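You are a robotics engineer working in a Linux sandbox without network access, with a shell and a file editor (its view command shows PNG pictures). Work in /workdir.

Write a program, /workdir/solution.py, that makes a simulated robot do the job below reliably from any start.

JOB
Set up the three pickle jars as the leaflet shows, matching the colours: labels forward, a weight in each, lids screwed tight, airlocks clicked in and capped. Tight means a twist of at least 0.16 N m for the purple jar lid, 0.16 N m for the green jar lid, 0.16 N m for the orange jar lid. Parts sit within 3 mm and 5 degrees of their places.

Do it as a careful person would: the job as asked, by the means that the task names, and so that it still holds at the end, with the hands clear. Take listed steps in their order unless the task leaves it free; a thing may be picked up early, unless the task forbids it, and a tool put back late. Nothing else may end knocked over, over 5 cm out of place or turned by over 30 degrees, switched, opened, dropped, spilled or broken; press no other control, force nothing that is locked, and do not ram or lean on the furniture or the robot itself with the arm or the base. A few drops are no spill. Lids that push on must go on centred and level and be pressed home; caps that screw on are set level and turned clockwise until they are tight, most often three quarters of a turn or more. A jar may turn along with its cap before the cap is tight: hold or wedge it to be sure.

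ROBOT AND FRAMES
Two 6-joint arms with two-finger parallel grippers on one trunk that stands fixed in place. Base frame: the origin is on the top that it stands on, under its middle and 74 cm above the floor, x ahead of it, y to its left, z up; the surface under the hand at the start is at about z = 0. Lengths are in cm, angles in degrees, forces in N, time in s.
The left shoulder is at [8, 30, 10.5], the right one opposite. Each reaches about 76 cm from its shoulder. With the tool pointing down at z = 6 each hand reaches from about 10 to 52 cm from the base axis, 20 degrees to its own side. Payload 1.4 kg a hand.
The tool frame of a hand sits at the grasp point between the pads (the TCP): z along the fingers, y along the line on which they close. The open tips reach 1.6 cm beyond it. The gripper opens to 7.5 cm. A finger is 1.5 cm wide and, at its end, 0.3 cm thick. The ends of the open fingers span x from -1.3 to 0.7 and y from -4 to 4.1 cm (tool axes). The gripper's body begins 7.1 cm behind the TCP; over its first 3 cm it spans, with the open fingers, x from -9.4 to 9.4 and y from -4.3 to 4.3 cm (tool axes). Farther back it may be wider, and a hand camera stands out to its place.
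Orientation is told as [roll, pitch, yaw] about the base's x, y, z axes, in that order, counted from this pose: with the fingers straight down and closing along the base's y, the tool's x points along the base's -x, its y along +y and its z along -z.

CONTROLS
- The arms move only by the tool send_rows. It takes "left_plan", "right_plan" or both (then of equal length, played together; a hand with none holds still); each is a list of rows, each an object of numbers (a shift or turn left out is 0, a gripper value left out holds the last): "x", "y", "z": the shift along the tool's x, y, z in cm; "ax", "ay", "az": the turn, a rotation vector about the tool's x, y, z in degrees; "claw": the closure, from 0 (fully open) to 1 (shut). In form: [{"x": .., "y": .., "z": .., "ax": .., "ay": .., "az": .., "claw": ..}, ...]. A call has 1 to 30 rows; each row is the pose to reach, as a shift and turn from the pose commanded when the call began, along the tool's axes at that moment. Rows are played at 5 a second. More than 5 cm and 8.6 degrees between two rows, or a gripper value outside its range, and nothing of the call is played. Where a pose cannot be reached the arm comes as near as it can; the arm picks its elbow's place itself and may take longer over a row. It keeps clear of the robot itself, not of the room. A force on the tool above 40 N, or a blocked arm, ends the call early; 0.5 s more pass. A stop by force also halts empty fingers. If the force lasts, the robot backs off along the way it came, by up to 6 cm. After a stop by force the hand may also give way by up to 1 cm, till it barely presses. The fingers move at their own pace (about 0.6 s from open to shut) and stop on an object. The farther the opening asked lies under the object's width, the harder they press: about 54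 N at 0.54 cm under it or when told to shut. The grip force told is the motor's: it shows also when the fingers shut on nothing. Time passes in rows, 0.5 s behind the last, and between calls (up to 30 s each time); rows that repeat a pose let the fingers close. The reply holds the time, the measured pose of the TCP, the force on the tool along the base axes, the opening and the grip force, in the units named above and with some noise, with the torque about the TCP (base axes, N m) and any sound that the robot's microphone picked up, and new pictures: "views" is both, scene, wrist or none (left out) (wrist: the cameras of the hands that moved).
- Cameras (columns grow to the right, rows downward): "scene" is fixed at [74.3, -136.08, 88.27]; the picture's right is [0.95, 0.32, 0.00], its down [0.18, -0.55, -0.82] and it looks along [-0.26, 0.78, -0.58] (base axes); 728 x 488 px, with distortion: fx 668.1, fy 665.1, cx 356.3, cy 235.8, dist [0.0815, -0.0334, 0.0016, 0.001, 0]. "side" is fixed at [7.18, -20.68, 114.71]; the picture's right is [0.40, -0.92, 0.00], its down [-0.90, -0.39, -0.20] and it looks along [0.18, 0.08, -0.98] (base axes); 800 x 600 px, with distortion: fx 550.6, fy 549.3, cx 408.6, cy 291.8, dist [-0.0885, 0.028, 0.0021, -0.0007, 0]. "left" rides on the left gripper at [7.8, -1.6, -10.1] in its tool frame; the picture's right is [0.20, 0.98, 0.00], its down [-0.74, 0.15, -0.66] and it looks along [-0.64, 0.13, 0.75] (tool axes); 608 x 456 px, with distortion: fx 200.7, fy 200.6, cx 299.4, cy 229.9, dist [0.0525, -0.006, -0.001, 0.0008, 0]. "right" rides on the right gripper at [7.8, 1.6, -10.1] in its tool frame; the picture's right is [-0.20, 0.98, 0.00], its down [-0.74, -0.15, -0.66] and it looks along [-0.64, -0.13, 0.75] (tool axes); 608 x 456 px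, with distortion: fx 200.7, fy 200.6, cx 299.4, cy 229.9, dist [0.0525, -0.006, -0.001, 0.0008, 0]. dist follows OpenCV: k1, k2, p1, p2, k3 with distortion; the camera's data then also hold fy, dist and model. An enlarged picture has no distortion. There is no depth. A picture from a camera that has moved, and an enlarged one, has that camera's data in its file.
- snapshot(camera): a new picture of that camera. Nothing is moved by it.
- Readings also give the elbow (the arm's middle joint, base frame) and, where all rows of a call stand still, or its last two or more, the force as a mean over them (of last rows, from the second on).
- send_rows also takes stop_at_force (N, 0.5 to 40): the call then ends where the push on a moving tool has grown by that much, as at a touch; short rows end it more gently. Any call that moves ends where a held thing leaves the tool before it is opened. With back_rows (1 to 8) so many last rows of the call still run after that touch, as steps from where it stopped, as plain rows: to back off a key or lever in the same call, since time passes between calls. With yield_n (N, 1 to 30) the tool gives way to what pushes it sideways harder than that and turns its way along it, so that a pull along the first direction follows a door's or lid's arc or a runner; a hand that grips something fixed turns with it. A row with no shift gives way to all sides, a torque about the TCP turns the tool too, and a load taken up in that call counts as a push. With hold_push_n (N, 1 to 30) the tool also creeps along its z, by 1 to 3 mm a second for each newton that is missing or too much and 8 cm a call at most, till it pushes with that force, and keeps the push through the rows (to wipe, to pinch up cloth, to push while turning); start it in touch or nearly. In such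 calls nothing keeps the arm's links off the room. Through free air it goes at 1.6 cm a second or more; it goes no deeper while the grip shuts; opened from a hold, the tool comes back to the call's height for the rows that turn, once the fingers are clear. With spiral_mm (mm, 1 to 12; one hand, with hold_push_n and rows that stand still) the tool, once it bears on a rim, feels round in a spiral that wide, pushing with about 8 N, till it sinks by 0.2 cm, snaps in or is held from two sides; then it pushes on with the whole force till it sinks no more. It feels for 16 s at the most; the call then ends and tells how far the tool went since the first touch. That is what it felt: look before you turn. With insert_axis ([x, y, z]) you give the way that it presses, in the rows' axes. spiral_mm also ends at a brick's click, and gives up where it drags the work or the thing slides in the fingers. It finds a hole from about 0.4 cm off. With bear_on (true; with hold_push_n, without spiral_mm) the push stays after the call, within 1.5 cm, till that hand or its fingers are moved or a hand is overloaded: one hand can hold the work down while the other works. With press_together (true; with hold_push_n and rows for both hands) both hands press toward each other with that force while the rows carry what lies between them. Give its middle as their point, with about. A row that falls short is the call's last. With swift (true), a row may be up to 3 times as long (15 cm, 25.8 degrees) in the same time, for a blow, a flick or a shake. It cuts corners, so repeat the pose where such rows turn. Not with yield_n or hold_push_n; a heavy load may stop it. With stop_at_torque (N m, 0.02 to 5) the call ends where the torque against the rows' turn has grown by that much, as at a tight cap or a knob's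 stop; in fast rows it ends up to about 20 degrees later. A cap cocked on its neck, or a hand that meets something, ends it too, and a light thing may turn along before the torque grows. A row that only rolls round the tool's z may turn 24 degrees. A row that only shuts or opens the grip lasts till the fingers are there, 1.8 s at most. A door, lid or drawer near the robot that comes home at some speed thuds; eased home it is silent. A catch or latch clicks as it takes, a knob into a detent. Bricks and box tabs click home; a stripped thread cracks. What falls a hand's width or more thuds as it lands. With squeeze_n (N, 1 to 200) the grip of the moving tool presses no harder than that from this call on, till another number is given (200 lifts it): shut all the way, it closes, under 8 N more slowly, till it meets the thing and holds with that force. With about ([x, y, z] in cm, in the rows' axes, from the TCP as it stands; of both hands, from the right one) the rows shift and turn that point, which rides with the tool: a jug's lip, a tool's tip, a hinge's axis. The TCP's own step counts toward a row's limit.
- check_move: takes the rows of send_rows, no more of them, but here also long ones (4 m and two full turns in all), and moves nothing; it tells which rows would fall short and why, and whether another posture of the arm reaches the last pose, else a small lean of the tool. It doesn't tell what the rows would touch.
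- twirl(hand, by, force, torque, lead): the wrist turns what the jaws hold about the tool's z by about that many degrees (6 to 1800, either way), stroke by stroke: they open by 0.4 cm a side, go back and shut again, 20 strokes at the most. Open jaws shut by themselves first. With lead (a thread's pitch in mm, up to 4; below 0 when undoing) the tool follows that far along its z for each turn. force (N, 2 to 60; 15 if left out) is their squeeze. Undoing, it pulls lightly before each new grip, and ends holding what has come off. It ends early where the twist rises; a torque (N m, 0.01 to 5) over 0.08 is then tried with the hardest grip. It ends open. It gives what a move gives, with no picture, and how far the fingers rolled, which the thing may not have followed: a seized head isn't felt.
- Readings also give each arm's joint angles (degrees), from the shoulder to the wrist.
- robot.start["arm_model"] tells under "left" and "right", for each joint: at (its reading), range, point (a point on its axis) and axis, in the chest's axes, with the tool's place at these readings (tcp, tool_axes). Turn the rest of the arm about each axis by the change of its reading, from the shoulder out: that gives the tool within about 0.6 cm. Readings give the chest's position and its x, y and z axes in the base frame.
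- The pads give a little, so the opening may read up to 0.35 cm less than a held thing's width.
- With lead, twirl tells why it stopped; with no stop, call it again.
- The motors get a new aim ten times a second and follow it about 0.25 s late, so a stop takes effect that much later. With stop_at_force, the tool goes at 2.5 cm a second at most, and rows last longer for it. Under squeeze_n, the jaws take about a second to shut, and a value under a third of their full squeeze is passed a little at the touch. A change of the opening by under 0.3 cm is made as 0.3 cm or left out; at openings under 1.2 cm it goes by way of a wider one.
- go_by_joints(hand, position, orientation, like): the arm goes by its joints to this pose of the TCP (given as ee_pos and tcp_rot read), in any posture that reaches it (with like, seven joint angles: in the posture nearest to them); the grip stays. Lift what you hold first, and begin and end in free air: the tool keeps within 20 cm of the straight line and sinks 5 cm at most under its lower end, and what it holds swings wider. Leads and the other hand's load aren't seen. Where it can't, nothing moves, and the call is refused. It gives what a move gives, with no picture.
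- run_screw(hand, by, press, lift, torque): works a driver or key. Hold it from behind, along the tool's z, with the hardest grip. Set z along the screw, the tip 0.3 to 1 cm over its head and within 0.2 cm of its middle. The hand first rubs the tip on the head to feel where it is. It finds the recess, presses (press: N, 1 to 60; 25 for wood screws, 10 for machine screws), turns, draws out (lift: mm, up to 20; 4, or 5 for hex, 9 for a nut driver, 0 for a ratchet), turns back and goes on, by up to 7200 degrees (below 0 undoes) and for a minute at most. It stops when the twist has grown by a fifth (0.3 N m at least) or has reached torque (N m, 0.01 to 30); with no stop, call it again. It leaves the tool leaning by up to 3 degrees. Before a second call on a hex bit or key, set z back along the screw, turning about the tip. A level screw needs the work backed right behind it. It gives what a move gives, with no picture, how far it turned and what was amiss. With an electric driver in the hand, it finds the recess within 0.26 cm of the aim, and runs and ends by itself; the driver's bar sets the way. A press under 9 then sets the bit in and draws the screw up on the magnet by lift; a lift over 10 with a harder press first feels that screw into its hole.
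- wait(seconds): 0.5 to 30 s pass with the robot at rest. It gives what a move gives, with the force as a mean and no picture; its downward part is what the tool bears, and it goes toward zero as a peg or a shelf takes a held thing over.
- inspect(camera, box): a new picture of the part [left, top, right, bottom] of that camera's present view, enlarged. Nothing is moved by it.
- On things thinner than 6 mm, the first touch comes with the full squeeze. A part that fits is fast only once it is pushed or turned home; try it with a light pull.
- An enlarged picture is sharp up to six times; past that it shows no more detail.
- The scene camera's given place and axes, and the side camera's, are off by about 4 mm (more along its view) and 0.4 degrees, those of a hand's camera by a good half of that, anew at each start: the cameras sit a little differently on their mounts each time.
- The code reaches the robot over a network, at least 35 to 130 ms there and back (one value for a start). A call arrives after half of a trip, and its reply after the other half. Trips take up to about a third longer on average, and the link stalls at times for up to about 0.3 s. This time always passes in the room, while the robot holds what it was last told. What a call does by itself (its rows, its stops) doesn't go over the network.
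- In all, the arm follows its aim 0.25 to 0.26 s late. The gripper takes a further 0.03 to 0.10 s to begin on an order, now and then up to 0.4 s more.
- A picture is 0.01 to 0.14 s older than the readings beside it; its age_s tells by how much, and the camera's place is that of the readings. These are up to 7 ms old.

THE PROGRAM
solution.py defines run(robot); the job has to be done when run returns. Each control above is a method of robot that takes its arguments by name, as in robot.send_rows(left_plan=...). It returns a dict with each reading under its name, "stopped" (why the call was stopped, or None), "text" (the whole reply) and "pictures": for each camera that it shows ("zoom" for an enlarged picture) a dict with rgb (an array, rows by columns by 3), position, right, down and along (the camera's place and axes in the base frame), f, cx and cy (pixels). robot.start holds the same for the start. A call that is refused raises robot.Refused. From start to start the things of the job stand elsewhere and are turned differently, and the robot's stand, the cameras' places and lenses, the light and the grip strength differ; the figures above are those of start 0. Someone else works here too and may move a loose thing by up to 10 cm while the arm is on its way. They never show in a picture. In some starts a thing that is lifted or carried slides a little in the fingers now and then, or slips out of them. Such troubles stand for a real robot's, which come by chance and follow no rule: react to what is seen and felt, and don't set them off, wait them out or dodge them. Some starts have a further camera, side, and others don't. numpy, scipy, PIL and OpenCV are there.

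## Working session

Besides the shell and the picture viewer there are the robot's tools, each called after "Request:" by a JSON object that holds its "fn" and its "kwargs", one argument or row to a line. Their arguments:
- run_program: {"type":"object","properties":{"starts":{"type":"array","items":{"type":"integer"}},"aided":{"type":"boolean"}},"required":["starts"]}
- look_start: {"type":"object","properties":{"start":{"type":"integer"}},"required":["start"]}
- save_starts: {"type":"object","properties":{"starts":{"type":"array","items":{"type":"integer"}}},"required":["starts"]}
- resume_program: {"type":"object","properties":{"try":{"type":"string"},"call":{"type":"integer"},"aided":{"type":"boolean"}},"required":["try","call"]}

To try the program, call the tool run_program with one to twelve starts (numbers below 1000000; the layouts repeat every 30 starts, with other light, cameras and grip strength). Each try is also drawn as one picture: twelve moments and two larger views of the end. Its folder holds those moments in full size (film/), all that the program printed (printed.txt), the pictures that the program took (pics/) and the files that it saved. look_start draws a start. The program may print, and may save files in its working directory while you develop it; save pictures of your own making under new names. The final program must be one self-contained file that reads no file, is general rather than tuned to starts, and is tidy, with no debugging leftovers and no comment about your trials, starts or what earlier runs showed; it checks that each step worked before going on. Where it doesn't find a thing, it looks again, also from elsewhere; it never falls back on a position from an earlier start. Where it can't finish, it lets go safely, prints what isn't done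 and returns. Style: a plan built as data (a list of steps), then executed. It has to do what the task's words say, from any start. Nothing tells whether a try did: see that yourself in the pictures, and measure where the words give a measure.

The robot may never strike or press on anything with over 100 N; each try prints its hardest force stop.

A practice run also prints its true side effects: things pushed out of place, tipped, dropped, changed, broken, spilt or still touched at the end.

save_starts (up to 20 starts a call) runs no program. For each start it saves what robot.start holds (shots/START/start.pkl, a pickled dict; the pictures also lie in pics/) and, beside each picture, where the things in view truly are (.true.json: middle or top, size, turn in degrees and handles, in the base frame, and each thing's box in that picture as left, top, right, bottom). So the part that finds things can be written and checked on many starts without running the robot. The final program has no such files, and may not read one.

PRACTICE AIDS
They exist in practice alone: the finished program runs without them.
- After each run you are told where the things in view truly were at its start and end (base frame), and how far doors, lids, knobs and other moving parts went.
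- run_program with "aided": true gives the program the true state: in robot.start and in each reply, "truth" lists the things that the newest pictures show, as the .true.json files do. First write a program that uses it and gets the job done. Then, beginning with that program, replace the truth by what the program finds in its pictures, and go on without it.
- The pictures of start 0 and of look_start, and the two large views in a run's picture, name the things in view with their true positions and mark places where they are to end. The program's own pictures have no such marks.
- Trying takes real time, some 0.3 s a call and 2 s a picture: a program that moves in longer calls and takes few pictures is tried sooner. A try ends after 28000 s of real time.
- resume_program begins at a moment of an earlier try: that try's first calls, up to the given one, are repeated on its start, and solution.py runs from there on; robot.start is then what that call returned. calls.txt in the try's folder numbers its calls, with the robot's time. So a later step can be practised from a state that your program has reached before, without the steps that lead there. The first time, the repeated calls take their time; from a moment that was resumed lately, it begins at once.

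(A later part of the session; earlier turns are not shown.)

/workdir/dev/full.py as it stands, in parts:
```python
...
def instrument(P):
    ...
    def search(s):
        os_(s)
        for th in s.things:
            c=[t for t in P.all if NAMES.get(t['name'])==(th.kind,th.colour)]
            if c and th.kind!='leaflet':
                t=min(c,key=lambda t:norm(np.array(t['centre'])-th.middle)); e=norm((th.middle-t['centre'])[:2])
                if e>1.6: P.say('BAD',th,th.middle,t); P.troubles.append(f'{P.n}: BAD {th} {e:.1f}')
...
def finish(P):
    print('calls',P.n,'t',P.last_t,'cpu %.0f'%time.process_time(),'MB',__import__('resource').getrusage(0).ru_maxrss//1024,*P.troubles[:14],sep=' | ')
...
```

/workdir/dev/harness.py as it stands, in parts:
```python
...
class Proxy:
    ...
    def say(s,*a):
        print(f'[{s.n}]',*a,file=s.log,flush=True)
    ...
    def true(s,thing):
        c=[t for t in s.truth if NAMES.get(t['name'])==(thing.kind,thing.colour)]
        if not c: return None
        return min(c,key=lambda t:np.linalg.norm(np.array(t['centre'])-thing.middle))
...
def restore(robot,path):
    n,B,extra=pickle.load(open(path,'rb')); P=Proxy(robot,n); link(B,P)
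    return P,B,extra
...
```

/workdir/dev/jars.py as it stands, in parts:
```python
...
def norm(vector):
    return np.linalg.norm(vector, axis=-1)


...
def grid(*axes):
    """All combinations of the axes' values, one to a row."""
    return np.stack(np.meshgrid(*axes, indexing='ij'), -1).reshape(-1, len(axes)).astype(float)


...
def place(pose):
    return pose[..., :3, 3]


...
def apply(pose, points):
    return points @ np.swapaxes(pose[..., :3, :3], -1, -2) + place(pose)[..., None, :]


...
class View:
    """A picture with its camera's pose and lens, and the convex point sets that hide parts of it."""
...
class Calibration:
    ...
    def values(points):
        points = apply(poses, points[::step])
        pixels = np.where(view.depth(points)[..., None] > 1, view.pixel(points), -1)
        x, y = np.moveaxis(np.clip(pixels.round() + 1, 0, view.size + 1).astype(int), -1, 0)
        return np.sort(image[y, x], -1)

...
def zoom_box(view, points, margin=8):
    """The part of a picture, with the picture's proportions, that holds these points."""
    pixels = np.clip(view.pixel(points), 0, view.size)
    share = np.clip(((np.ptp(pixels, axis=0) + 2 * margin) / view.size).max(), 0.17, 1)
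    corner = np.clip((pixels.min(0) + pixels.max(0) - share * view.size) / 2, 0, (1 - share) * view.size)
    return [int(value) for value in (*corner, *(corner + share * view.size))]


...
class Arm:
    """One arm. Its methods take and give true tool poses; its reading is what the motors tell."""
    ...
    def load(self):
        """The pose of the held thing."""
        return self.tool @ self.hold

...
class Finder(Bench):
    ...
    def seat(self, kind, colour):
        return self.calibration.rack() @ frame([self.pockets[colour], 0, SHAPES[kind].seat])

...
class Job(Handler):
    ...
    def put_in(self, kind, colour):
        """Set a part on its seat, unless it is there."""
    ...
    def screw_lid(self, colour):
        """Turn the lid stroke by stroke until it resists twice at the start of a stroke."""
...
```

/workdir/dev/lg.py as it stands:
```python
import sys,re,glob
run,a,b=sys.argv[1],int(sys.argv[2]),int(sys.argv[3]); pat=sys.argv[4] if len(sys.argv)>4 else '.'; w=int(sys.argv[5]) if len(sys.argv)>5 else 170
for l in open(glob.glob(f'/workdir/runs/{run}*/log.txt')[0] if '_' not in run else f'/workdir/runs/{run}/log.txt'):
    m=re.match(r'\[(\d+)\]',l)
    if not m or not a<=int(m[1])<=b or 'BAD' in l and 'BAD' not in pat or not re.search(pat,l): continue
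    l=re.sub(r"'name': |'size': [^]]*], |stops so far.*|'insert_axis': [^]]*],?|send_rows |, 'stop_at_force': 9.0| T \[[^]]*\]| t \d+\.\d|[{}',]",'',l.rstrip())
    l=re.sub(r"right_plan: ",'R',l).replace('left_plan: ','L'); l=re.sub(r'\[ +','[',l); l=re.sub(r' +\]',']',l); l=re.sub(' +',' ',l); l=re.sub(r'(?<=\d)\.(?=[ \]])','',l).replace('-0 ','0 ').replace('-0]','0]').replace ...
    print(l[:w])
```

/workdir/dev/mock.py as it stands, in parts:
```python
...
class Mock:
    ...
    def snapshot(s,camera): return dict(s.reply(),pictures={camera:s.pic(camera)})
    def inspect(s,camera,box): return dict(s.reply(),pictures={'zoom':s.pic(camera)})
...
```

```bash
cd /workdir/dev && python lg.py 031_start8 585 740 '.' 210 | grep -v "sight_rack" | cut -c1-200 | sed -n '1,200p'
```

```text
[585] m purple lid ok q 0.63 vis 1.00 moved [-0.1 0 -0.1 -0.6 -0.1 0] at [32.45 -4.94 9.86] lean 0.6 err [0.45 0.06 -0.14] tilt 0 yaw -119.0 -91 right
[585] CHECKPOINT 09_585
[585] cpu 193
[585] == screw_lid green
[585] == put_in lid green
[587] == pick green lid@[53.24 9.55 1.22] Move(left cost 4.0 final to [32.25 -15.05 10.7] tilts [30 30])
[588] R18 pos [26.65 -38.15 22.31] F [1.0 0.6 0.4] w 7.18 0.1
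[589] L21 pos [52.46 9.51 6.25] F [-3.3 1.7 -1.2] w 7.42 0.0
[590] L1 pos [52.91 9.68 6.36] F [-3.7 1.5 -1.4] w 7.42 0.1
[591] m green lid ok q 0.70 vis 1.00 moved [0 0.3 -0.4 0 0.1 0] at [53.37 9.78 0.8] lean 0.1 err [0.07 0.08 -0.4] tilt 0 yaw -84.0 -20 left
[592] L1 pos [52.75 10.0 5.83] F [1.8 -1.2 -0.1] w 7.42 0.1
[593] m green lid ok q 0.66 vis 1.00 moved [0 0 -0.3 0 0.1 0] at [53.36 9.77 0.89] lean 0.3 err [0.06 0.07 -0.31] tilt 0 yaw -84.0 -20 left
[594] L7 pos [53.02 10.1 2.68] F [0.4 0.5 0.6] w 7.42 0.1
[595] L2 pos [52.94 10.0 2.05] F [0.7 -0.4 0.2] w 7.42 0.1
[596] L5 squeeze_n: 40 pos [52.99 9.97 2.01] F [0.55 0.11 2.42] w 5.72 32.4
[597] L4 pos [53.01 9.98 4.65] F [-0.2 0.1 -1.0] w 5.72 32.7
[598] held green lid ok q 0.67 vis 0.90 moved [0 -0.2 0 -0.2 0.2 0] at [53.34 9.66 3.5] lean 0.6 err [-0.06 -0.04 -0.3] tilt 0 yaw -84.0 -20 left
[599] L24 pos [31.77 -14.07 14.8] F [2.3 -4.3 1.5] w 5.72 33.3
[600] L1 pos [31.82 -14.33 14.5] F [-0.8 1.2 -2.4] w 5.72 32.4
[601] held green lid ok q 0.48 vis 0.90 moved [0.1 0 0 0.1 4.2 0.2] at [32.23 -15.19 13.25] lean 4.2 err [0.33 0.01 -0.15] tilt 4 yaw -125.0 -61 left
[603] L3 pos [32.08 -14.09 13.36] F [1.1 -3.1 1.1] w 5.72 32.6
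[604] held green lid ok q 0.46 vis 0.90 moved [0.1 0 0 0.1 -0.1 0] at [32.35 -14.99 12.16] lean 0.0 err [0.35 0.01 -0.14] tilt 1 yaw -125.0 -60 left
[606] L1 pos [32.01 -14.04 13.3] F [0.5 -2.5 0.9] w 5.72 32.0
[607] held green lid ok q 0.45 vis 0.90 moved [0.1 0 0 0.2 0 0.1] at [32.29 -14.99 12.11] lean 0.0 err [0.29 0.01 -0.09] tilt 1 yaw -125.0 -60 left
[608] L1 pos [32.03 -14.09 13.17] F [0.5 -0.5 0.6] w 5.72 32.7
[609] L1 pos [32.02 -14.08 13.0] F [-1.2 1.6 -0.4] w 5.72 33.1
[610] L2 pos [32.08 -14.09 12.47] F [1.3 -1.5 2.1] w 5.72 32.4
[611] L6 hold_push_n: 3 pos [32.1 -14.11 12.47] F [1.02 -1.7 4.64] w 5.72 32.0
[611] SINK green lid False [0.13 0 0.49]
[612] L2 pos [32.18 -14.22 13.91] F [-2.1 3.4 -1.6] w 5.72 33.1
[613] held green lid ok q 0.43 vis 0.90 moved [0.1 0 0 0.1 -0.1 0.1] at [32.49 -15.18 12.73] lean 0.4 err [0.29 0.02 -0.17] tilt 1 yaw -125.0 -61 left
[615] L2 pos [32.04 -13.92 13.1] F [-1.1 2.5 -2.2] w 5.72 32.9
[616] L1 pos [32.02 -14.02 13.2] F [-0.6 -0.9 -0.3] w 5.72 33.3
[617] L1 pos [32.22 -13.99 13.31] F [-1.0 1.2 -2.5] w 5.72 32.8
[618] held green lid ok q 0.45 vis 0.90 moved [0.1 0.1 0 0.3 0 0] at [32.48 -14.93 12.13] lean 0.7 err [0.18 -0.03 -0.17] tilt 1 yaw -125.0 -60 left
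[620] held green lid ok q 0.45 vis 0.90 moved [0 0 0 0 0 0] at [32.4 -14.96 12.12] lean 0.7 err [0.1 -0.06 -0.18] tilt 1 yaw -125.0 -60 left
[621] L1 pos [32.18 -14.02 13.2] F [1.2 0.8 0.8] w 5.72 32.6
[622] L1 pos [32.28 -13.94 12.87] F [1.1 -2.2 1.4] w 5.72 33.2
[623] L1 pos [32.25 -13.96 12.85] F [-0.5 1.1 -0.7] w 5.72 32.7
[624] L1 pos [32.31 -14.04 12.84] F [0.1 -2.5 1.0] w 5.72 32.5
[625] L1 pos [32.29 -14.11 12.51] F [2.5 -3.0 3.5] w 5.72 33.2
[626] L6 hold_push_n: 3 pos [32.28 -14.11 12.47] F [1.44 -2.53 3.95] w 5.72 32.7
[626] SINK green lid False [0.01 -0.08 0.44]
[627] L2 pos [32.32 -14.2 14.04] F [-1.1 2.4 -2.5] w 5.72 32.7
[628] held green lid ok q 0.42 vis 0.90 moved [0.1 0 0 0 0 0] at [32.49 -15.2 12.84] lean 0.9 err [0.09 -0.1 -0.16] tilt 2 yaw -125.0 -60 left
[630] L2 pos [32.24 -14.07 13.34] F [-2.2 2.3 -1.7] w 5.72 32.8
[631] held green lid ok q 0.45 vis 0.90 moved [0.1 0 0 0.1 0 0] at [32.36 -15.04 12.13] lean 0.7 err [0.06 -0.04 -0.17] tilt 1 yaw -125.0 -60 left
[633] L1 pos [32.06 -13.82 12.99] F [2.7 -3.7 0.7] w 5.72 33.0
[634] L1 pos [32.14 -13.98 13.19] F [1.6 -3.5 0.8] w 5.72 32.5
[635] L1 pos [32.16 -14.1 13.32] F [-2.1 1.1 -1.2] w 5.72 32.6
[636] held green lid ok q 0.43 vis 0.90 moved [0.1 0 0 0.1 0 0.1] at [32.22 -15.11 12.16] lean 0.5 err [-0.08 -0.11 -0.14] tilt 1 yaw -126.0 -60 left
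[637] L1 pos [32.21 -14.0 13.03] F [0.1 -0.7 0.8] w 5.72 32.8
[638] L1 pos [32.18 -14.04 12.93] F [-2.4 2.6 -1.1] w 5.72 32.3
[639] L2 pos [32.2 -14.01 12.51] F [0.5 -2.4 1.7] w 5.72 32.8
[640] L6 hold_push_n: 3 pos [32.22 -14.07 12.47] F [0.16 -0.6 2.71] w 5.72 32.8
[640] SINK green lid False [-0.02 -0.01 0.46]
[641] L2 pos [32.34 -14.23 13.86] F [-2.3 4.4 -1.8] w 5.72 32.6
[642] held green lid ok q 0.42 vis 0.90 moved [0.1 0 0.1 0 -0.1 0.1] at [32.38 -15.23 12.72] lean 0.3 err [0.08 -0.03 -0.18] tilt 1 yaw -126.0 -60 left
[644] L2 pos [32.07 -13.78 13.05] F [1.6 -3.0 0.2] w 5.72 32.6
[645] L1 pos [32.14 -13.97 13.23] F [-1.0 2.7 -2.1] w 5.72 32.7
[646] held green lid ok q 0.44 vis 0.90 moved [0.1 0 0 0.2 0 0] at [32.18 -14.97 12.06] lean 0.8 err [-0.02 -0.17 -0.14] tilt 2 yaw -126.0 -61 left
[648] held green lid ok q 0.45 vis 0.90 moved [0 0 0 0.1 0 -0.6] at [32.17 -14.99 12.07] lean 0.8 err [-0.03 -0.19 -0.13] tilt 2 yaw -126.0 -61 left
[649] L1 pos [32.25 -13.95 12.98] F [2.6 -4.0 1.3] w 5.72 33.0
[650] L1 pos [32.23 -14.04 12.98] F [-2.1 2.8 -1.4] w 5.72 32.7
[651] L2 pos [32.2 -14.18 12.52] F [0.1 0.0 0.2] w 5.72 33.1
[652] L6 hold_push_n: 3 pos [32.23 -14.17 12.48] F [0.57 -1.06 3.58] w 5.72 32.9
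[652] SINK green lid False [0.01 -0.1 0.45]
[653] L2 pos [32.3 -14.2 13.81] F [-1.7 2.6 -1.6] w 5.72 32.5
[654] held green lid NO q 0.41 vis 0.89 moved [0.1 0 0 0.1 0 0.1] at [32.34 -15.24 12.66] lean 1.0 err [-0.06 -0.14 -0.14] tilt 2 yaw -126.0 -61 left
[654] !! put_in the green lid does not go in
[654] !! screw_lid the green lid does not go in
[654] == recover
[655] wait seconds: 0.5 pos [26.56 -38.19 22.33] F [0.0 0.08 -0.06] w 7.18 0.2
[656] L4 pos [32.22 -14.2 19.28] F [-1.9 3.7 -2.2] w 5.72 32.7
[657] held green lid ok q 0.44 vis 0.89 moved [0.1 0 0 0 0 0] at [32.25 -15.27 18.06] lean 0.9 err [-0.05 -0.17 -0.24] tilt 2 yaw -126.0 -61 left
[657] == set_aside left
[657] == put_down left arr(252 4 4) arr(252)
[658] L16 pos [20.07 -10.9 5.43] F [-0.2 -1.5 2.0] w 5.72 33.0
[659] held green lid ok q 0.45 vis 0.89 moved [0 0 0 0.1 -0.2 0.2] at [19.99 -11.87 4.41] lean 0.3 err [-0.11 -0.07 0.01] tilt 1 yaw -126.0 -60 left
[660] L5 pos [19.97 -11.07 2.91] F [-0.2 1.0 0.9] w 5.72 32.8
[661] L6 hold_push_n: 2 pos [20.01 -11.2 2.24] F [0.27 0.3 2.94] w 5.72 32.6
[662] L2 pos [20.04 -11.05 2.04] F [-0.31 0.72 1.67] w 7.32 0.0
[663] L4 pos [20.03 -11.15 5.82] F [0.1 0.6 -0.7] w 7.32 0.1
[664] ~ green jar lid [20.1 -11.8 4.4] -> [20.2 -12.1 1.2] yaw -126.0 -126.0 tilt 0
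[664] m green lid ok q 0.73 vis 1.00 moved [0.2 -0.2 0.1 -0.1 0 0] at [19.92 -12.25 1.3] lean 0.1 err [-0.28 -0.15 0.1] tilt 0 yaw -126.0 -60 left
[665] wait seconds: 0.5 pos [26.56 -38.19 22.33] F [0.0 -0.1 0.06] w 7.18 0.0
[665] == search
[665] == set_upright
[665] == screw_lid green
[665] == put_in lid green
[667] == pick green lid@[19.92 -12.25 1.2] Move(right cost 2.8 final to [32.05 -15.1 10.7] tilts [14.96 15])
[668] L30 pos [33.06 30.03 23.21] F [2.0 -0.3 0.8] w 7.32 0.1
[669] L7 pos [26.74 37.52 21.42] F [0.1 1.6 1.5] w 7.32 0.0
[670] L1 pos [27.0 37.46 21.37] F [1.7 0.0 1.9] w 7.32 0.1
[671] R2 pos [26.56 -38.19 22.34] F [0.01 -0.01 -0.04] w 7.48 0.0
[672] R24 pos [19.98 -11.29 6.75] F [0.6 1.7 1.8] w 7.48 0.0
[673] m green lid ok q 0.85 vis 1.00 moved [0.2 -0.2 0 0 0 0] at [20.19 -12.13 1.21] lean 0.1 err [-0.01 -0.03 0.01] tilt 0 yaw -126.0 60 right
[674] R1 pos [19.87 -11.17 6.68] F [-1.3 -1.6 -1.4] w 7.48 0.0
[675] m green lid ok q 0.82 vis 1.00 moved [0 0.1 0 0 0 0] at [20.14 -12.07 1.2] lean 0.1 err [-0.06 0.03 0] tilt 0 yaw -126.0 60 right
[676] R7 pos [19.88 -10.72 3.3] F [-1.0 0.3 0.7] w 7.48 0.1
[677] R2 pos [19.94 -10.82 2.81] F [0.3 0.6 1.4] w 7.48 0.1
[678] R5 squeeze_n: 40 pos [19.91 -10.8 2.78] F [-0.24 0.2 -0.02] w 5.76 37.1
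[679] R4 pos [19.86 -10.85 5.64] F [0.0 -0.2 -1.2] w 5.76 37.3
[680] held green lid ok q 0.70 vis 0.90 moved [-0.1 0 0 0.2 0.3 -0.1] at [20.01 -12.12 4.05] lean 0.5 err [-0.09 -0.02 0.05] tilt 0 yaw -125.0 60 right
[681] R13 pos [31.92 -14.45 15.3] F [-0.6 0.0 1.8] w 5.76 36.9
[682] held green lid ok q 0.61 vis 0.90 moved [0 0 0 0 0.3 0] at [31.97 -15.12 13.7] lean 0.5 err [0.07 -0.12 -0.2] tilt 1 yaw -155.0 30 right
[684] R4 pos [31.95 -14.48 13.58] F [-1.1 -1.5 -1.4] w 5.76 36.5
[685] held green lid ok q 0.62 vis 0.90 moved [0 -0.1 0 -0.2 -0.1 0] at [32.04 -15.19 11.97] lean 0.4 err [0.04 -0.09 -0.13] tilt 1 yaw -156.0 30 right
[687] R1 pos [32.07 -14.38 13.7] F [-1.4 -0.6 -0.2] w 5.76 37.1
[688] R1 pos [31.97 -14.41 13.62] F [-2.4 -2.6 -1.4] w 5.76 37.2
[689] held green lid ok q 0.63 vis 0.90 moved [0 0 0 0 0.1 0] at [32.05 -15.13 11.99] lean 0.2 err [0.05 -0.03 -0.21] tilt 1 yaw -155.0 30 right
[690] R1 pos [31.84 -14.46 13.49] F [1.0 0.2 -0.1] w 5.76 37.1
[691] R1 pos [31.87 -14.41 13.41] F [0.5 -0.5 -0.6] w 5.76 36.8
[692] R2 pos [31.94 -14.39 12.74] F [1.5 0.9 0.4] w 5.76 37.7
[693] R6 hold_push_n: 3 pos [31.9 -14.42 12.28] F [1.52 0.58 3.36] w 5.76 37.1
[693] SINK green lid True [-0.05 -0.02 -0.11]
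[694] R2 pos [31.85 -14.43 12.15] F [0.35 0.24 1.85] w 7.44 0.0
[695] R4 pos [31.88 -14.4 16.11] F [-0.4 -0.7 -1.3] w 7.44 0.2
[696] ~ pickle weight [31.9 -15.0 8.4] -> [32.0 -15.1 8.4] yaw 77.0 77.0 tilt 0
[696] ~ jar of beans [31.9 -15.0 5.5] -> [32.0 -15.0 5.5] yaw -90.0 -90.0 tilt 0
[696] ~ green jar lid [32.0 -15.1 12.2] -> [32.0 -15.0 10.8] yaw -155.0 -155.0 tilt 0
[696] m green lid ok q 0.73 vis 1.00 moved [0 -0.1 -0.1 -0.7 -0.2 0] at [31.99 -15.1 10.71] lean 0.7 err [-0.01 -0.1 -0.09] tilt 0 yaw -155.0 -90 right
[697] R2 pos [30.65 -15.22 15.63] F [2.6 0.7 1.0] w 7.44 0.1
[698] m green lid ok q 0.72 vis 1.00 moved [0.1 0 -0.1 -0.6 0 0] at [32.05 -15.18 10.71] lean 0.6 err [0.05 -0.18 -0.09] tilt 0 yaw -155.0 -90 right
[699] R15 pos [32.12 -15.95 15.48] F [1.8 0.4 1.7] w 7.44 0.0
[700] R7 pos [32.31 -14.92 12.49] F [0.9 -0.6 1.0] w 7.44 0.1
[701] R1 pos [32.24 -14.79 12.19] F [1.0 0.2 1.3] w 7.44 0.2
[702] R5 squeeze_n: 30 pos [32.19 -14.74 12.19] F [-1.03 -0.91 -0.04] w 5.74 26.1
[703] R24 stop_at_torque: 0.3 hold_push_n: 3 pos [31.68 -14.26 12.11] F [-2.4 -0.7 2.9] w 5.74 26.7
[704] R2 pos [31.73 -14.21 12.1] F [-0.76 -0.63 1.14] w 7.24 0.0
[705] R24 pos [32.34 -14.73 12.05] F [-1.8 -0.4 -1.5] w 7.24 0.1
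[706] R5 squeeze_n: 30 pos [32.25 -14.72 12.04] F [-0.33 -0.21 -0.13] w 5.76 26.2
[707] R24 stop_at_torque: 0.3 hold_push_n: 3 pos [31.71 -14.23 11.96] F [-0.8 0.1 0.4] w 5.74 26.4
[708] R2 pos [31.76 -14.28 11.98] F [-0.71 -0.57 0.85] w 7.24 0.0
[709] R24 pos [32.4 -14.78 11.94] F [0.0 0.9 0.1] w 7.24 0.0
[710] R1 pos [32.31 -14.78 11.86] F [-1.9 -1.6 -1.6] w 7.24 0.1
[711] R5 squeeze_n: 30 pos [32.22 -14.74 11.86] F [-0.15 -0.02 -0.16] w 5.78 26.9
[712] R24 stop_at_torque: 0.3 hold_push_n: 3 pos [31.71 -14.2 11.77] F [0.1 0.6 6.9] w 5.78 26.9
[713] R2 pos [31.75 -14.17 11.62] F [-0.58 -0.52 1.33] w 7.18 0.1
[714] R24 pos [32.24 -14.81 11.85] F [-2.0 -0.8 -0.7] w 7.18 0.1
[715] R5 squeeze_n: 30 pos [32.19 -14.74 11.84] F [0.01 0.02 0.84] w 5.76 27.2
[716] R24 stop_at_torque: 0.3 hold_push_n: 3 pos [31.69 -14.23 11.74] F [-1.5 -0.4 5.3] w 5.76 27.2
[717] R2 pos [31.74 -14.17 11.64] F [-1.68 -1.49 0.52] w 7.16 0.1
[718] R24 pos [32.36 -14.83 11.77] F [-1.8 -0.3 -0.5] w 7.16 0.0
[719] R1 pos [32.28 -14.78 11.74] F [-0.9 1.1 0.5] w 7.16 0.1
[720] R5 squeeze_n: 30 pos [32.22 -14.73 11.72] F [-0.51 0.05 1.01] w 5.68 27.2
[721] R24 stop_at_torque: 0.3 hold_push_n: 3 pos [31.68 -14.19 11.68] F [0.1 -0.8 5.2] w 5.68 26.7
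[722] R2 pos [31.69 -14.23 11.6] F [-0.34 -0.27 1.73] w 7.2 0.1
[723] R24 pos [32.34 -14.74 11.64] F [-0.5 0.7 -0.8] w 7.2 0.1
[724] R5 squeeze_n: 30 pos [32.29 -14.74 11.61] F [-0.89 -0.07 0.04] w 5.76 26.6
[725] R24 stop_at_torque: 0.3 hold_push_n: 3 pos [31.78 -14.26 11.53] F [0.1 1.2 3.1] w 5.76 26.1
[726] R2 pos [31.76 -14.11 11.48] F [-0.16 -0.54 0.8] w 7.16 0.0
[727] R24 pos [32.38 -14.95 11.52] F [0.8 0.7 0.3] w 7.16 0.0
[728] R1 pos [32.19 -14.79 11.44] F [-0.1 -0.8 -0.6] w 7.16 0.1
[729] R5 squeeze_n: 30 pos [32.15 -14.74 11.45] F [0.8 0.03 0.97] w 5.78 27.2
[730] R24 stop_at_torque: 0.3 hold_push_n: 3 pos [32.1 -14.77 11.48] F [-0.5 0.2 -0.3] w 5.8 27.0 STOP stopped in row 4 (right hand): the torque grew by the amount asked; the commanded pose is now the
[731] R2 pos [32.07 -14.75 11.48] F [0.41 -0.04 0.29] w 7.18 0.1
[732] R3 pos [32.27 -14.79 11.48] F [-1.8 -0.5 -1.5] w 7.18 0.1
[733] R5 squeeze_n: 30 pos [32.21 -14.8 11.47] F [0.51 0.59 2.04] w 5.74 25.7
[734] R24 stop_at_torque: 0.3 hold_push_n: 3 pos [32.19 -14.78 11.48] F [-1.3 0.1 0.3] w 5.74 25.9 STOP stopped in row 3 (right hand): the torque grew by the amount asked; the commanded pose is now th
[735] R2 pos [32.17 -14.75 11.48] F [0.29 0.29 0.19] w 7.24 0.1
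[736] R4 pos [32.18 -14.75 15.41] F [-1.6 -1.4 -1.7] w 7.24 0.0
[737] ~ pickle weight [32.0 -15.1 8.4] -> [32.3 -14.8 8.4] yaw 77.0 75.0 tilt 0
[737] ~ green jar lid [32.0 -15.0 10.8] -> [32.0 -15.0 10.0] yaw -155.0 -156.0 tilt 0
[738] m green lid ok q 0.74 vis 1.00 moved [0 0 -0.1 -0.6 -0.1 0] at [32.05 -15.12 9.86] lean 0.6 err [0.05 -0.12 -0.14] tilt 0 yaw -156.0 -90 right
[738] CHECKPOINT 10_738
[738] cpu 220
[738] == screw_lid orange
[738] == put_in lid orange
[740] == pick orange lid@[20.35 4.16 1.23] Move(right cost 2.7 final to [32.05 -25.12 10.7] tilts [15 15])
```

```bash
cd /workdir/dev && cat > wdrift.py <<'EOF'
import sys,re,glob,numpy as np
for run in sorted(glob.glob('/workdir/runs/*_start*')):
    if not re.search(sys.argv[1],run): continue
    try: L=open(run+'/log.txt').read().split('\n')
    except: continue
    jars={}; W=[]; step=''
    for l in L:
        m=re.search(r'== (screw_lid|click_airlock|put_in weight|put_in cap)',l)
        if m: step=m[1].split()[-1][:5]
        m=re.search(r'~ (jar of \w+|pickle weight) \[(.*?)\] -> \[(.*?)\]',l)
        if not m: continue
        a,b=[np.array([float(x) for x in s.split(',')]) for s in (m[2],m[3])]
        if m[1].startswith('jar'): jars[m[1]]=b
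        elif abs(b[2]-8.4)<0.15:
            w=next((w for w in W if np.linalg.norm(w['p']-b)<1.5),None)
            if w is None: W.append(dict(p=b,first=b,d={}))
            else: w['d'][step]=w['d'].get(step,0)+(b-w['p'])[:2]; w['p']=b
    out=[]
    for w in W:
        j=min(jars.values(),key=lambda j:np.linalg.norm((j-w['p'])[:2]))
        f=lambda v:'(%.1f %.1f)'%tuple(v[:2]+0.0)
        out.append('%.2f set%s '%(np.linalg.norm((w['p']-j)[:2]),f(w['first']-j))+' '.join(k+f(v) for k,v in w['d'].items()))
    if out: print(run.split('/')[-1],*out,sep=' | ')
EOF
python wdrift.py '02[789]|031'; python lg.py 031_start8 599 655 'sight_rack' 150
```

```text
027_start2 | 0.14 set(0.0 0.1) screw(0.2 0.0) click(-0.1 0.0) | 0.32 set(-0.3 -0.1) screw(0.1 0.0) click(-0.1 0.0) | 0.32 set(-0.4 -0.1) screw(0.0 -0.1) cap(0.1 0.1)
027_start20 | 0.20 set(0.1 -0.2) screw(0.0 0.0) click(-0.1 0.0) | 0.10 set(0.1 0.0)  | 0.10 set(-0.1 0.0) 
027_start7 | 0.28 set(0.1 0.1) screw(0.0 0.1) click(0.1 0.0) | 0.22 set(-0.1 -0.1) screw(-0.2 0.1) click(0.2 0.2) | 0.14 set(-0.1 0.1) screw(0.0 0.0) click(0.1 0.0) cap(-0.1 0.0)
028_start0 | 0.30 set(-0.1 -0.1) screw(-0.2 0.1) | 0.20 set(0.0 0.2)  | 0.22 set(0.2 0.1) 
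028_start18 | 0.32 set(-0.2 0.0) screw(-0.1 0.2) click(0.0 -0.1) | 0.10 set(0.1 -0.1) screw(0.0 0.3) click(-0.1 -0.1) | 0.10 set(-0.2 0.0) screw(0.1 -0.1) click(0.1 0.0) cap(0.0 0.0)
028_start29 | 0.20 set(-0.1 -0.2) screw(-0.1 0.2) | 0.20 set(-0.2 0.0) screw(0.2 -0.2) | 0.10 set(0.0 -0.2) screw(0.0 0.2) cap(0.0 -0.1)
028_start4 | 0.14 set(-0.2 -0.1) screw(0.0 0.3) click(0.1 -0.1) | 0.10 set(-0.1 0.0)  | 0.10 set(-0.2 0.0) screw(0.1 0.1) cap(0.1 0.0)
029_start11 | 0.28 set(0.2 -0.1) screw(0.0 -0.1) | 0.20 set(-0.1 -0.1) screw(0.1 -0.2) click(0.0 0.1) | 0.14 set(-0.2 0.0) screw(0.1 -0.1)
029_start14 | 0.20 set(-0.1 0.1) screw(0.2 0.1) click(-0.1 0.0) | 0.36 set(0.0 -0.1) screw(0.2 -0.2) | 0.22 set(-0.1 -0.1) screw(0.3 0.2)
029_start16 | 0.32 set(-0.1 -0.1) screw(-0.2 0.2) click(0.0 0.0) | 0.30 set(-0.2 -0.1) screw(-0.1 0.1) click(0.1 0.1) cap(-0.1 -0.1) | 0.22 set(0.2 0.1) screw(-0.1 0.1) cap(0.1 -0.1)
029_start19 | 0.10 set(-0.1 0.0) 
029_start20 | 0.28 set(-0.1 -0.1) screw(0.0 -0.1) click(-0.1 0.0) | 0.20 set(0.0 -0.2) screw(-0.1 0.0) click(0.0 -0.1) cap(0.1 0.1) | 0.22 set(-0.3 0.0) screw(0.1 0.1)
031_start0 | 0.30 set(-0.1 0.0) screw(-0.2 0.0) | 0.10 set(0.1 -0.1) screw(0.0 0.1) | 0.22 set(-0.1 0.0) screw(-0.1 0.1)
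031_start1 | 0.22 set(0.0 0.0) screw(0.0 0.1) click(0.1 -0.3) | 0.14 set(0.0 0.1) screw(0.1 0.0) | 0.20 set(0.1 0.1) screw(-0.1 0.1)
031_start25 | 0.10 set(-0.1 0.1) screw(0.2 0.0) click(0.0 -0.1) | 0.10 set(-0.2 0.0) screw(0.1 0.0) | 0.10 set(0.0 -0.2) screw(-0.2 0.1) click(0.2 0.0)
031_start3 | 0.20 set(-0.2 -0.2) screw(0.0 0.4) click(0.2 0.0) | 0.22 set(0.0 -0.2) click(-0.1 0.0) | 0.10 set(-0.1 -0.1) screw(0.0 0.1)
031_start8 | 0.10 set(0.0 0.0) screw(0.2 0.1) click(-0.1 -0.1) | 0.36 set(-0.1 0.0) screw(0.4 0.2) | 0.28 set(-0.4 -0.1) screw(0.6 0.3)
031_start9 | 0.22 set(-0.2 -0.2) screw(0.1 0.3) click(-0.1 0.0) | 0.10 set(-0.2 -0.1) screw(0.1 0.1) | 0.22 set(0.0 -0.1) click(0.2 0.0)
[602] sight_rack rack ok q 0.67 vis 0.22 moved [-0.1 0.4 0.1 0.6 0.1 0.3] at [32.67 -14.91 1.27] lean 0.6 left
[605] sight_rack rack ok q 0.49 vis 0.29 moved [-0.1 0 0 0 0.2 0.1] at [32.2 -14.93 1.16] lean 0.2 left
[614] sight_rack rack ok q 0.65 vis 0.21 moved [-0.2 0.4 0 0.5 0.2 0.4] at [32.56 -14.87 1.21] lean 0.5 left
[619] sight_rack rack ok q 0.64 vis 0.21 moved [-0.2 0.4 0 0.5 0.2 0.4] at [32.53 -14.91 1.23] lean 0.5 left
[629] sight_rack rack ok q 0.62 vis 0.23 moved [-0.1 0.2 0 0.3 0.1 0.2] at [32.34 -14.95 1.21] lean 0.3 left
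[632] sight_rack rack ok q 0.59 vis 0.24 moved [-0.1 0.3 0 0.4 0.1 0.2] at [32.35 -14.96 1.21] lean 0.4 left
[643] sight_rack rack ok q 0.61 vis 0.23 moved [-0.2 0.2 0 0.3 0.2 0.2] at [32.29 -14.95 1.2] lean 0.3 left
[647] sight_rack rack ok q 0.57 vis 0.26 moved [-0.1 0.2 0 0.3 0 0.2] at [32.25 -15.05 1.24] lean 0.3 left
```

```bash
cd /workdir && ls shots/8/pics; python - <<'EOF'
import json,glob
f=sorted(glob.glob('/workdir/shots/8/pics/*side.true.json'))[0]
d=json.load(open(f)); print(json.dumps(d)[:700])
EOF
ls runs/031_start8/pics | tail -5; ls runs/031_start8 | grep cp_ | tr '\n' ' '; cd dev; python lg.py 031_start8 390 428 '.' 170 | tail -24
```

```text
000_left.json
000_left.png
000_left.true.json
000_right.json
000_right.png
000_right.true.json
000_scene.json
000_scene.png
000_scene.true.json
000_side.json
000_side.png
000_side.true.json
{"time_s": 0.0, "things": [{"name": "jar of cabbage", "centre": [56.9, 22.2, 4.7], "size": [5.6, 5.6, 9.4], "yaw": 83.0, "tilt": 0, "foot_top_z": [0.0, 9.4], "box": [427, 130, 453, 168]}, {"name": "pickle weight", "centre": [27.1, -51.6, 1.2], "size": [3.8, 3.8, 2.4], "yaw": -3.0, "tilt": 0, "foot_top_z": [0.0, 2.5], "box": [480, 442, 497, 460]}, {"name": "airlock cap", "centre": [44.0, -33.2, 0.8], "size": [3.8, 3.8, 1.6], "yaw": 145.0, "tilt": 0, "foot_top_z": [0.0, 1.6], "box": [500, 339, 518, 356]}, {"name": "jar of beans", "centre": [42.3, -15.8, 4.7], "size": [5.6, 5.6, 9.4], "yaw": -152.0, "tilt": 0, "foot_top_z": [0.0, 9.4], "box": [451, 267, 478, 286]}, {"name": "pickle weight", "ce
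988_zoom.png
995_zoom.json
995_zoom.png
997_zoom.json
997_zoom.png
cp_00_81.pkl cp_01_110.pkl cp_02_110.pkl cp_03_217.pkl cp_04_262.pkl cp_05_335.pkl cp_06_362.pkl cp_07_390.pkl cp_08_426.pkl cp_09_585.pkl cp_10_738.pkl cp_11_810.pkl cp_12_866.pkl cp_13_914.pkl cp_14_965.pkl cp_15_997.pkl cp_16_1027.pkl cp_17_1077.pkl cp_18_1079.pkl [410] sight_rack rack ok q 0.59 vis 0.47 moved [0.1 0 0 0 -0.2 -0.1] at [32.06 -15.29 1.17] lean 0.2 right
[411] R1 pos [31.92 -25.04 14.17] F [0.4 -0.1 0.4] w 1.46 32.3
[412] R1 pos [31.92 -25.05 14.17] F [0.2 -0.1 0.0] w 1.46 33.1
[413] R1 pos [31.87 -25.03 14.16] F [-1.3 -0.8 -1.5] w 1.46 32.8
[414] held weight ok q 0.82 vis 0.66 moved [0 0 0 0 0 0] at [32.06 -25.28 12] lean 0.1 err [0.16 -0.18 -0.2] tilt 1 yaw -116.0 10 right
[415] R1 pos [31.87 -25.07 14.13] F [0.3 0.1 0.6] w 1.46 33.1
[416] R1 pos [31.77 -25.08 14.0] F [1.6 0.7 0.7] w 1.46 32.2
[417] R1 pos [31.71 -25.06 13.86] F [1.7 0.7 0.7] w 1.46 32.8
[418] R1 pos [31.73 -25.01 13.88] F [-1.3 -0.2 -1.3] w 1.46 32.7
[419] R1 pos [31.76 -24.94 13.91] F [-0.9 -0.7 -1.4] w 1.46 32.3
[420] R1 pos [31.94 -24.98 13.98] F [-1.6 -1.3 -1.5] w 1.46 32.6
[421] R1 pos [31.93 -24.95 13.98] F [-0.1 -0.4 -0.8] w 1.48 33.1
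[422] R6 pos [31.72 -25.01 11.05] F [2.2 1.7 0.2] w 1.46 32.5
[423] R6 hold_push_n: 1.5 pos [31.69 -24.99 10.68] F [1.3 0.33 0.49] w 1.46 32.6
[423] SINK weight True [-0.19 0.02 0.08]
[424] R2 pos [31.7 -24.95 10.67] F [1.39 0.09 0.78] w 2.16 0.1
[425] R5 pos [31.71 -24.97 14.99] F [-0.9 -0.8 -1.1] w 2.16 0.0
[426] ~ pickle weight [31.9 -25.1 12.2] -> [31.6 -25.0 8.4] yaw -116.0 -116.0 tilt 0
[426] m weight ok q 0.76 vis 1.00 moved [0.1 -0.4 -0.1 -0.7 -0.2 0] at [31.69 -25.25 8.32] lean 0.8 err [0.09 -0.25 -0.08] tilt 0 yaw -116.0 -90 right
[426] CHECKPOINT 08_426
[426] cpu 165
[426] == screw_lid purple
[426] == put_in lid purple
[428] == pick purple lid@[20.23 21.21 1.2] Move(left cost 3.7 final to [32.1 -5.18 10.7] tilts [20.01 20])
```

```bash
cd /workdir && cat > dev/probe.py <<'EOF'
from full import *
def spy(P,B,colour,names=('right',)):
    """after every send: true jar / lid / weight state."""
    osend=Arm.send; seat=B.seat('jar',colour); pts=apply(seat,grid((-4,4),(-4,4),(4,11)))
    def send(arm,rows,**o):
        r=osend(arm,rows,**o)
        if not getattr(P,'spying',False): return r
        out=[]; seen={}
        for cam in (arm.hand,'scene'):
            if cam=='scene':
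                c=B.cameras[-1]; rep=P.robot.inspect(camera='scene',box=zoom_box(View(c.picture,c.pose,c.balance),pts))
            else: rep=P.robot.snapshot(camera=cam)
            for t in rep['truth']:
                if norm(np.array(t['centre'][:2])-place(seat)[:2])<2:
                    k=t['name'].split()[-1 if 'jar of' not in t['name'] else 0]
                    seen.setdefault(k,[t['centre'],t['tilt'],t['yaw']])
                    if cam=='scene': b=t['box']; seen[k].append(((b[0]+b[2])/2,(b[1]+b[3])/2))
        P.say('SPY',len(rows),list(o)[:1],*(f'{k} {v}' for k,v in seen.items()))
        return r
    Arm.send=send
EOF
cat > solution.py <<'EOF'
import sys; sys.path.insert(0,'/workdir/dev')
from probe import *
def run(robot):
    P,B,_=restore(robot,'/workdir/runs/031_start8/cp_10_738.pkl'); instrument(P)
    spy(P,B,'orange')
    try:
        B.put_in('lid','orange'); P.spying=True
        B.screw_lid('orange')
    finally: finish(P)
EOF
```

```text
(no output)
```

Request:
{"fn": "resume_program", "kwargs": {
  "try": "031_start8",
  "call": 738,
  "aided": true
}}

```text
start 8: the program crashed; ended at 1088 s after 5 calls; force stops 0; side effects: none; picture: runs/032_start8/film.png
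truly, at the start (base frame, cm): jar of cabbage middle [56.9, 22.2, 4.7], turned 83.0 degrees; pickle weight middle [27.1, -51.6, 1.2], turned -3.0 degrees; airlock cap middle [44.0, -33.2, 0.8], turned 145.0 degrees; jar of beans middle [42.3, -15.8, 4.7], turned -152.0 degrees; pickle weight middle [18.7, -50.6, 1.2], turned 44.0 degrees; airlock cap middle [14.4, -28.5, 0.8], turned -170.0 degrees; jar of carrots middle [19.2, -10.5, 4.7], turned 98.0 degrees; pickle weight middle [22.3, -41.6, 1.2], turned -126.0 degrees; airlock cap middle [26.4, -62.7, 0.8], turned -124.0 degrees; purple jar lid middle [20.4, 21.5, 1.2], turned -166.0 degrees; purple airlock middle [16.2, -42.8, 1.5], turned 27.0 degrees; green jar lid middle [53.3, 9.7, 1.2], turned -84.0 degrees; green airlock middle [21.4, -29.6, 1.5], turned 76.0 degrees; orange jar lid middle [20.4, 4.5, 1.2], turned -136.0 degrees; orange airlock middle [28.4, -32.2, 1.5], turned 162.0 degrees; airlock stand middle [37.5, -45.5, 0.9], turned -90.0 degrees
truly, at the end (base frame, cm): jar of cabbage middle [32.0, -5.0, 5.5], turned -90.0 degrees; pickle weight middle [32.3, -14.8, 8.4], turned 75.0 degrees; airlock cap middle [44.0, -33.2, 0.8], turned 145.0 degrees; jar of beans middle [32.0, -15.0, 5.5], turned -91.0 degrees; pickle weight middle [32.1, -4.9, 8.4], turned 152.0 degrees; airlock cap middle [14.4, -28.5, 0.8], turned -170.0 degrees; jar of carrots middle [31.9, -25.0, 5.5], turned -90.0 degrees; pickle weight middle [31.6, -25.0, 8.4], turned -116.0 degrees; airlock cap middle [26.4, -62.7, 0.8], turned -124.0 degrees; purple jar lid middle [32.0, -5.0, 10.0], turned -119.0 degrees; purple airlock middle [16.2, -42.8, 1.5], turned 27.0 degrees; green jar lid middle [32.0, -15.0, 10.0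], turned -156.0 degrees; green airlock middle [21.4, -29.6, 1.5], turned 76.0 degrees; orange jar lid middle [20.4, 4.5, 1.2], turned -136.0 degrees; orange airlock middle [12.0, 7.9, 1.5], turned -180.0 degrees; leaflet middle [62.7, -26.8, 13.3], turned -76.0 degrees
calls | 741 | t | 1087.7 | cpu 2 | MB | 115
Traceback (most recent call last):
  File "solution.py", line 7, in run
    B.put_in('lid','orange'); P.spying=True
    ~~~~~~~~^^^^^^^^^^^^^^^^
  File "/workdir/dev/harness.py", line 89, in g
    try: return f(s,*a,**k)
                ~^^^^^^^^^^
  File "/workdir/dev/jars.py", line 2141, in put_in
    arm = self.bring(thing, self.entries(thing, colour), blindness(thing)).arm
          ~~~~~~~~~~^^^^^^^^^^^^^^^^^^^^^^^^^^^^^^^^^^^^^^^^^^^^^^^^^^^^^^
  File "/workdir/dev/jars.py", line 1883, in bring
    elif self.pick(thing, move):
         ~~~~~~~~~^^^^^^^^^^^^^
  File "/workdir/dev/harness.py", line 89, in g
    try: return f(s,*a,**k)
                ~^^^^^^^^^^
  File "/workdir/dev/jars.py", line 1918, in pick
    seen = self.approach(arm, thing, moved(move.tools[0], rise), opening_for(thing, move.grasp))
  File "/workdir/dev/jars.py", line 1897, in approach
    arm.set_opening(opening)
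    ~~~~~~~~~~~~~~~^^^^^^^^^
  File "/workdir/dev/jars.py", line 1015, in set_opening
    self.send([{'claw': float(np.clip(1 - width / FULLY_OPEN, 0, 1))}] * 2)
    ~~~~~~~~~^^^^^^^^^^^^^^^^^^^^^^^^^^^^^^^^^^^^^^^^^^^^^^^^^^^^^^^^^^^^^^
  File "/workdir/dev/probe.py", line 17, in send
    if cam=='scene': b=t['box']; seen[k].append(((b[0]+b[2])/2,(b[1]+b[3])/2))
                       ~^^^^^^^
KeyError: 'box'
```

```bash
cd /workdir/dev; python lg.py 032_start8 760 900 'SPY|R24|R5|SINK|~' 190
```

```text
(no output)
```

```bash
cd /workdir && cat > dev/probe.py <<'EOF'
from full import *
def spy(P,B,colour):
    """after every send: true jar / lid / weight state."""
    osend=Arm.send; seat=B.seat('jar',colour); P.spying=False
    def send(arm,rows,**o):
        r=osend(arm,rows,**o)
        if not P.spying: return r
        seen={}
        for cam in (arm.hand,'scene'):
            if len(seen)>=3: break
            for t in P.robot.snapshot(camera=cam)['truth']:
                if norm(np.array(t['centre'][:2])-place(seat)[:2])<2:
                    k=t['name'].split()[-1 if 'jar of' not in t['name'] else 0]
                    seen.setdefault(k,[t['centre'],t['tilt'],t['yaw']])
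        P.say('SPY',len(rows),list(o)[:1],*(f'{k} {v}' for k,v in sorted(seen.items())))
        return r
    Arm.send=send
EOF
```

```text
(no output)
```

Request:
{"fn": "resume_program", "kwargs": {
  "try": "031_start8",
  "call": 738,
  "aided": true
}}

```text
start 8: the program ran to its end; ended at 1235 s after 116 calls; force stops 0; side effects: none; picture: runs/033_start8/film.png
truly, at the start (base frame, cm): jar of cabbage middle [56.9, 22.2, 4.7], turned 83.0 degrees; pickle weight middle [27.1, -51.6, 1.2], turned -3.0 degrees; airlock cap middle [44.0, -33.2, 0.8], turned 145.0 degrees; jar of beans middle [42.3, -15.8, 4.7], turned -152.0 degrees; pickle weight middle [18.7, -50.6, 1.2], turned 44.0 degrees; airlock cap middle [14.4, -28.5, 0.8], turned -170.0 degrees; jar of carrots middle [19.2, -10.5, 4.7], turned 98.0 degrees; pickle weight middle [22.3, -41.6, 1.2], turned -126.0 degrees; airlock cap middle [26.4, -62.7, 0.8], turned -124.0 degrees; purple jar lid middle [20.4, 21.5, 1.2], turned -166.0 degrees; purple airlock middle [16.2, -42.8, 1.5], turned 27.0 degrees; green jar lid middle [53.3, 9.7, 1.2], turned -84.0 degrees; green airlock middle [21.4, -29.6, 1.5], turned 76.0 degrees; orange jar lid middle [20.4, 4.5, 1.2], turned -136.0 degrees; orange airlock middle [28.4, -32.2, 1.5], turned 162.0 degrees; airlock stand middle [37.5, -45.5, 0.9], turned -90.0 degrees
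truly, at the end (base frame, cm): jar of cabbage middle [32.0, -5.0, 5.5], turned -90.0 degrees; pickle weight middle [32.3, -14.8, 8.4], turned 75.0 degrees; airlock cap middle [44.0, -33.2, 0.8], turned 145.0 degrees; jar of beans middle [32.0, -15.0, 5.5], turned -91.0 degrees; airlock cap middle [14.4, -28.5, 0.8], turned -170.0 degrees; jar of carrots middle [32.0, -25.0, 5.5], turned -91.0 degrees; pickle weight middle [31.7, -24.7, 8.4], turned -118.0 degrees; airlock cap middle [26.4, -62.7, 0.8], turned -124.0 degrees; purple jar lid middle [32.0, -5.0, 10.0], turned -119.0 degrees; purple airlock middle [16.2, -42.8, 1.5], turned 27.0 degrees; green jar lid middle [32.0, -15.0, 10.0], turned -156.0 degrees; green airlock middle [21.4, -29.6, 1.5], turned 76.0 degrees; orange jar lid middle [32.0, -25.0, 10.0], turned 164.0 degrees; orange airlock middle [12.0, 7.9, 1.5], turned -180.0 degrees; airlock stand middle [37.5, -45.5, 0.9], turned -90.0 degrees; leaflet middle [62.7, -26.8, 13.3], turned -76.0 degrees
calls | 810 | t | 1234.5 | cpu 9 | MB | 118
```

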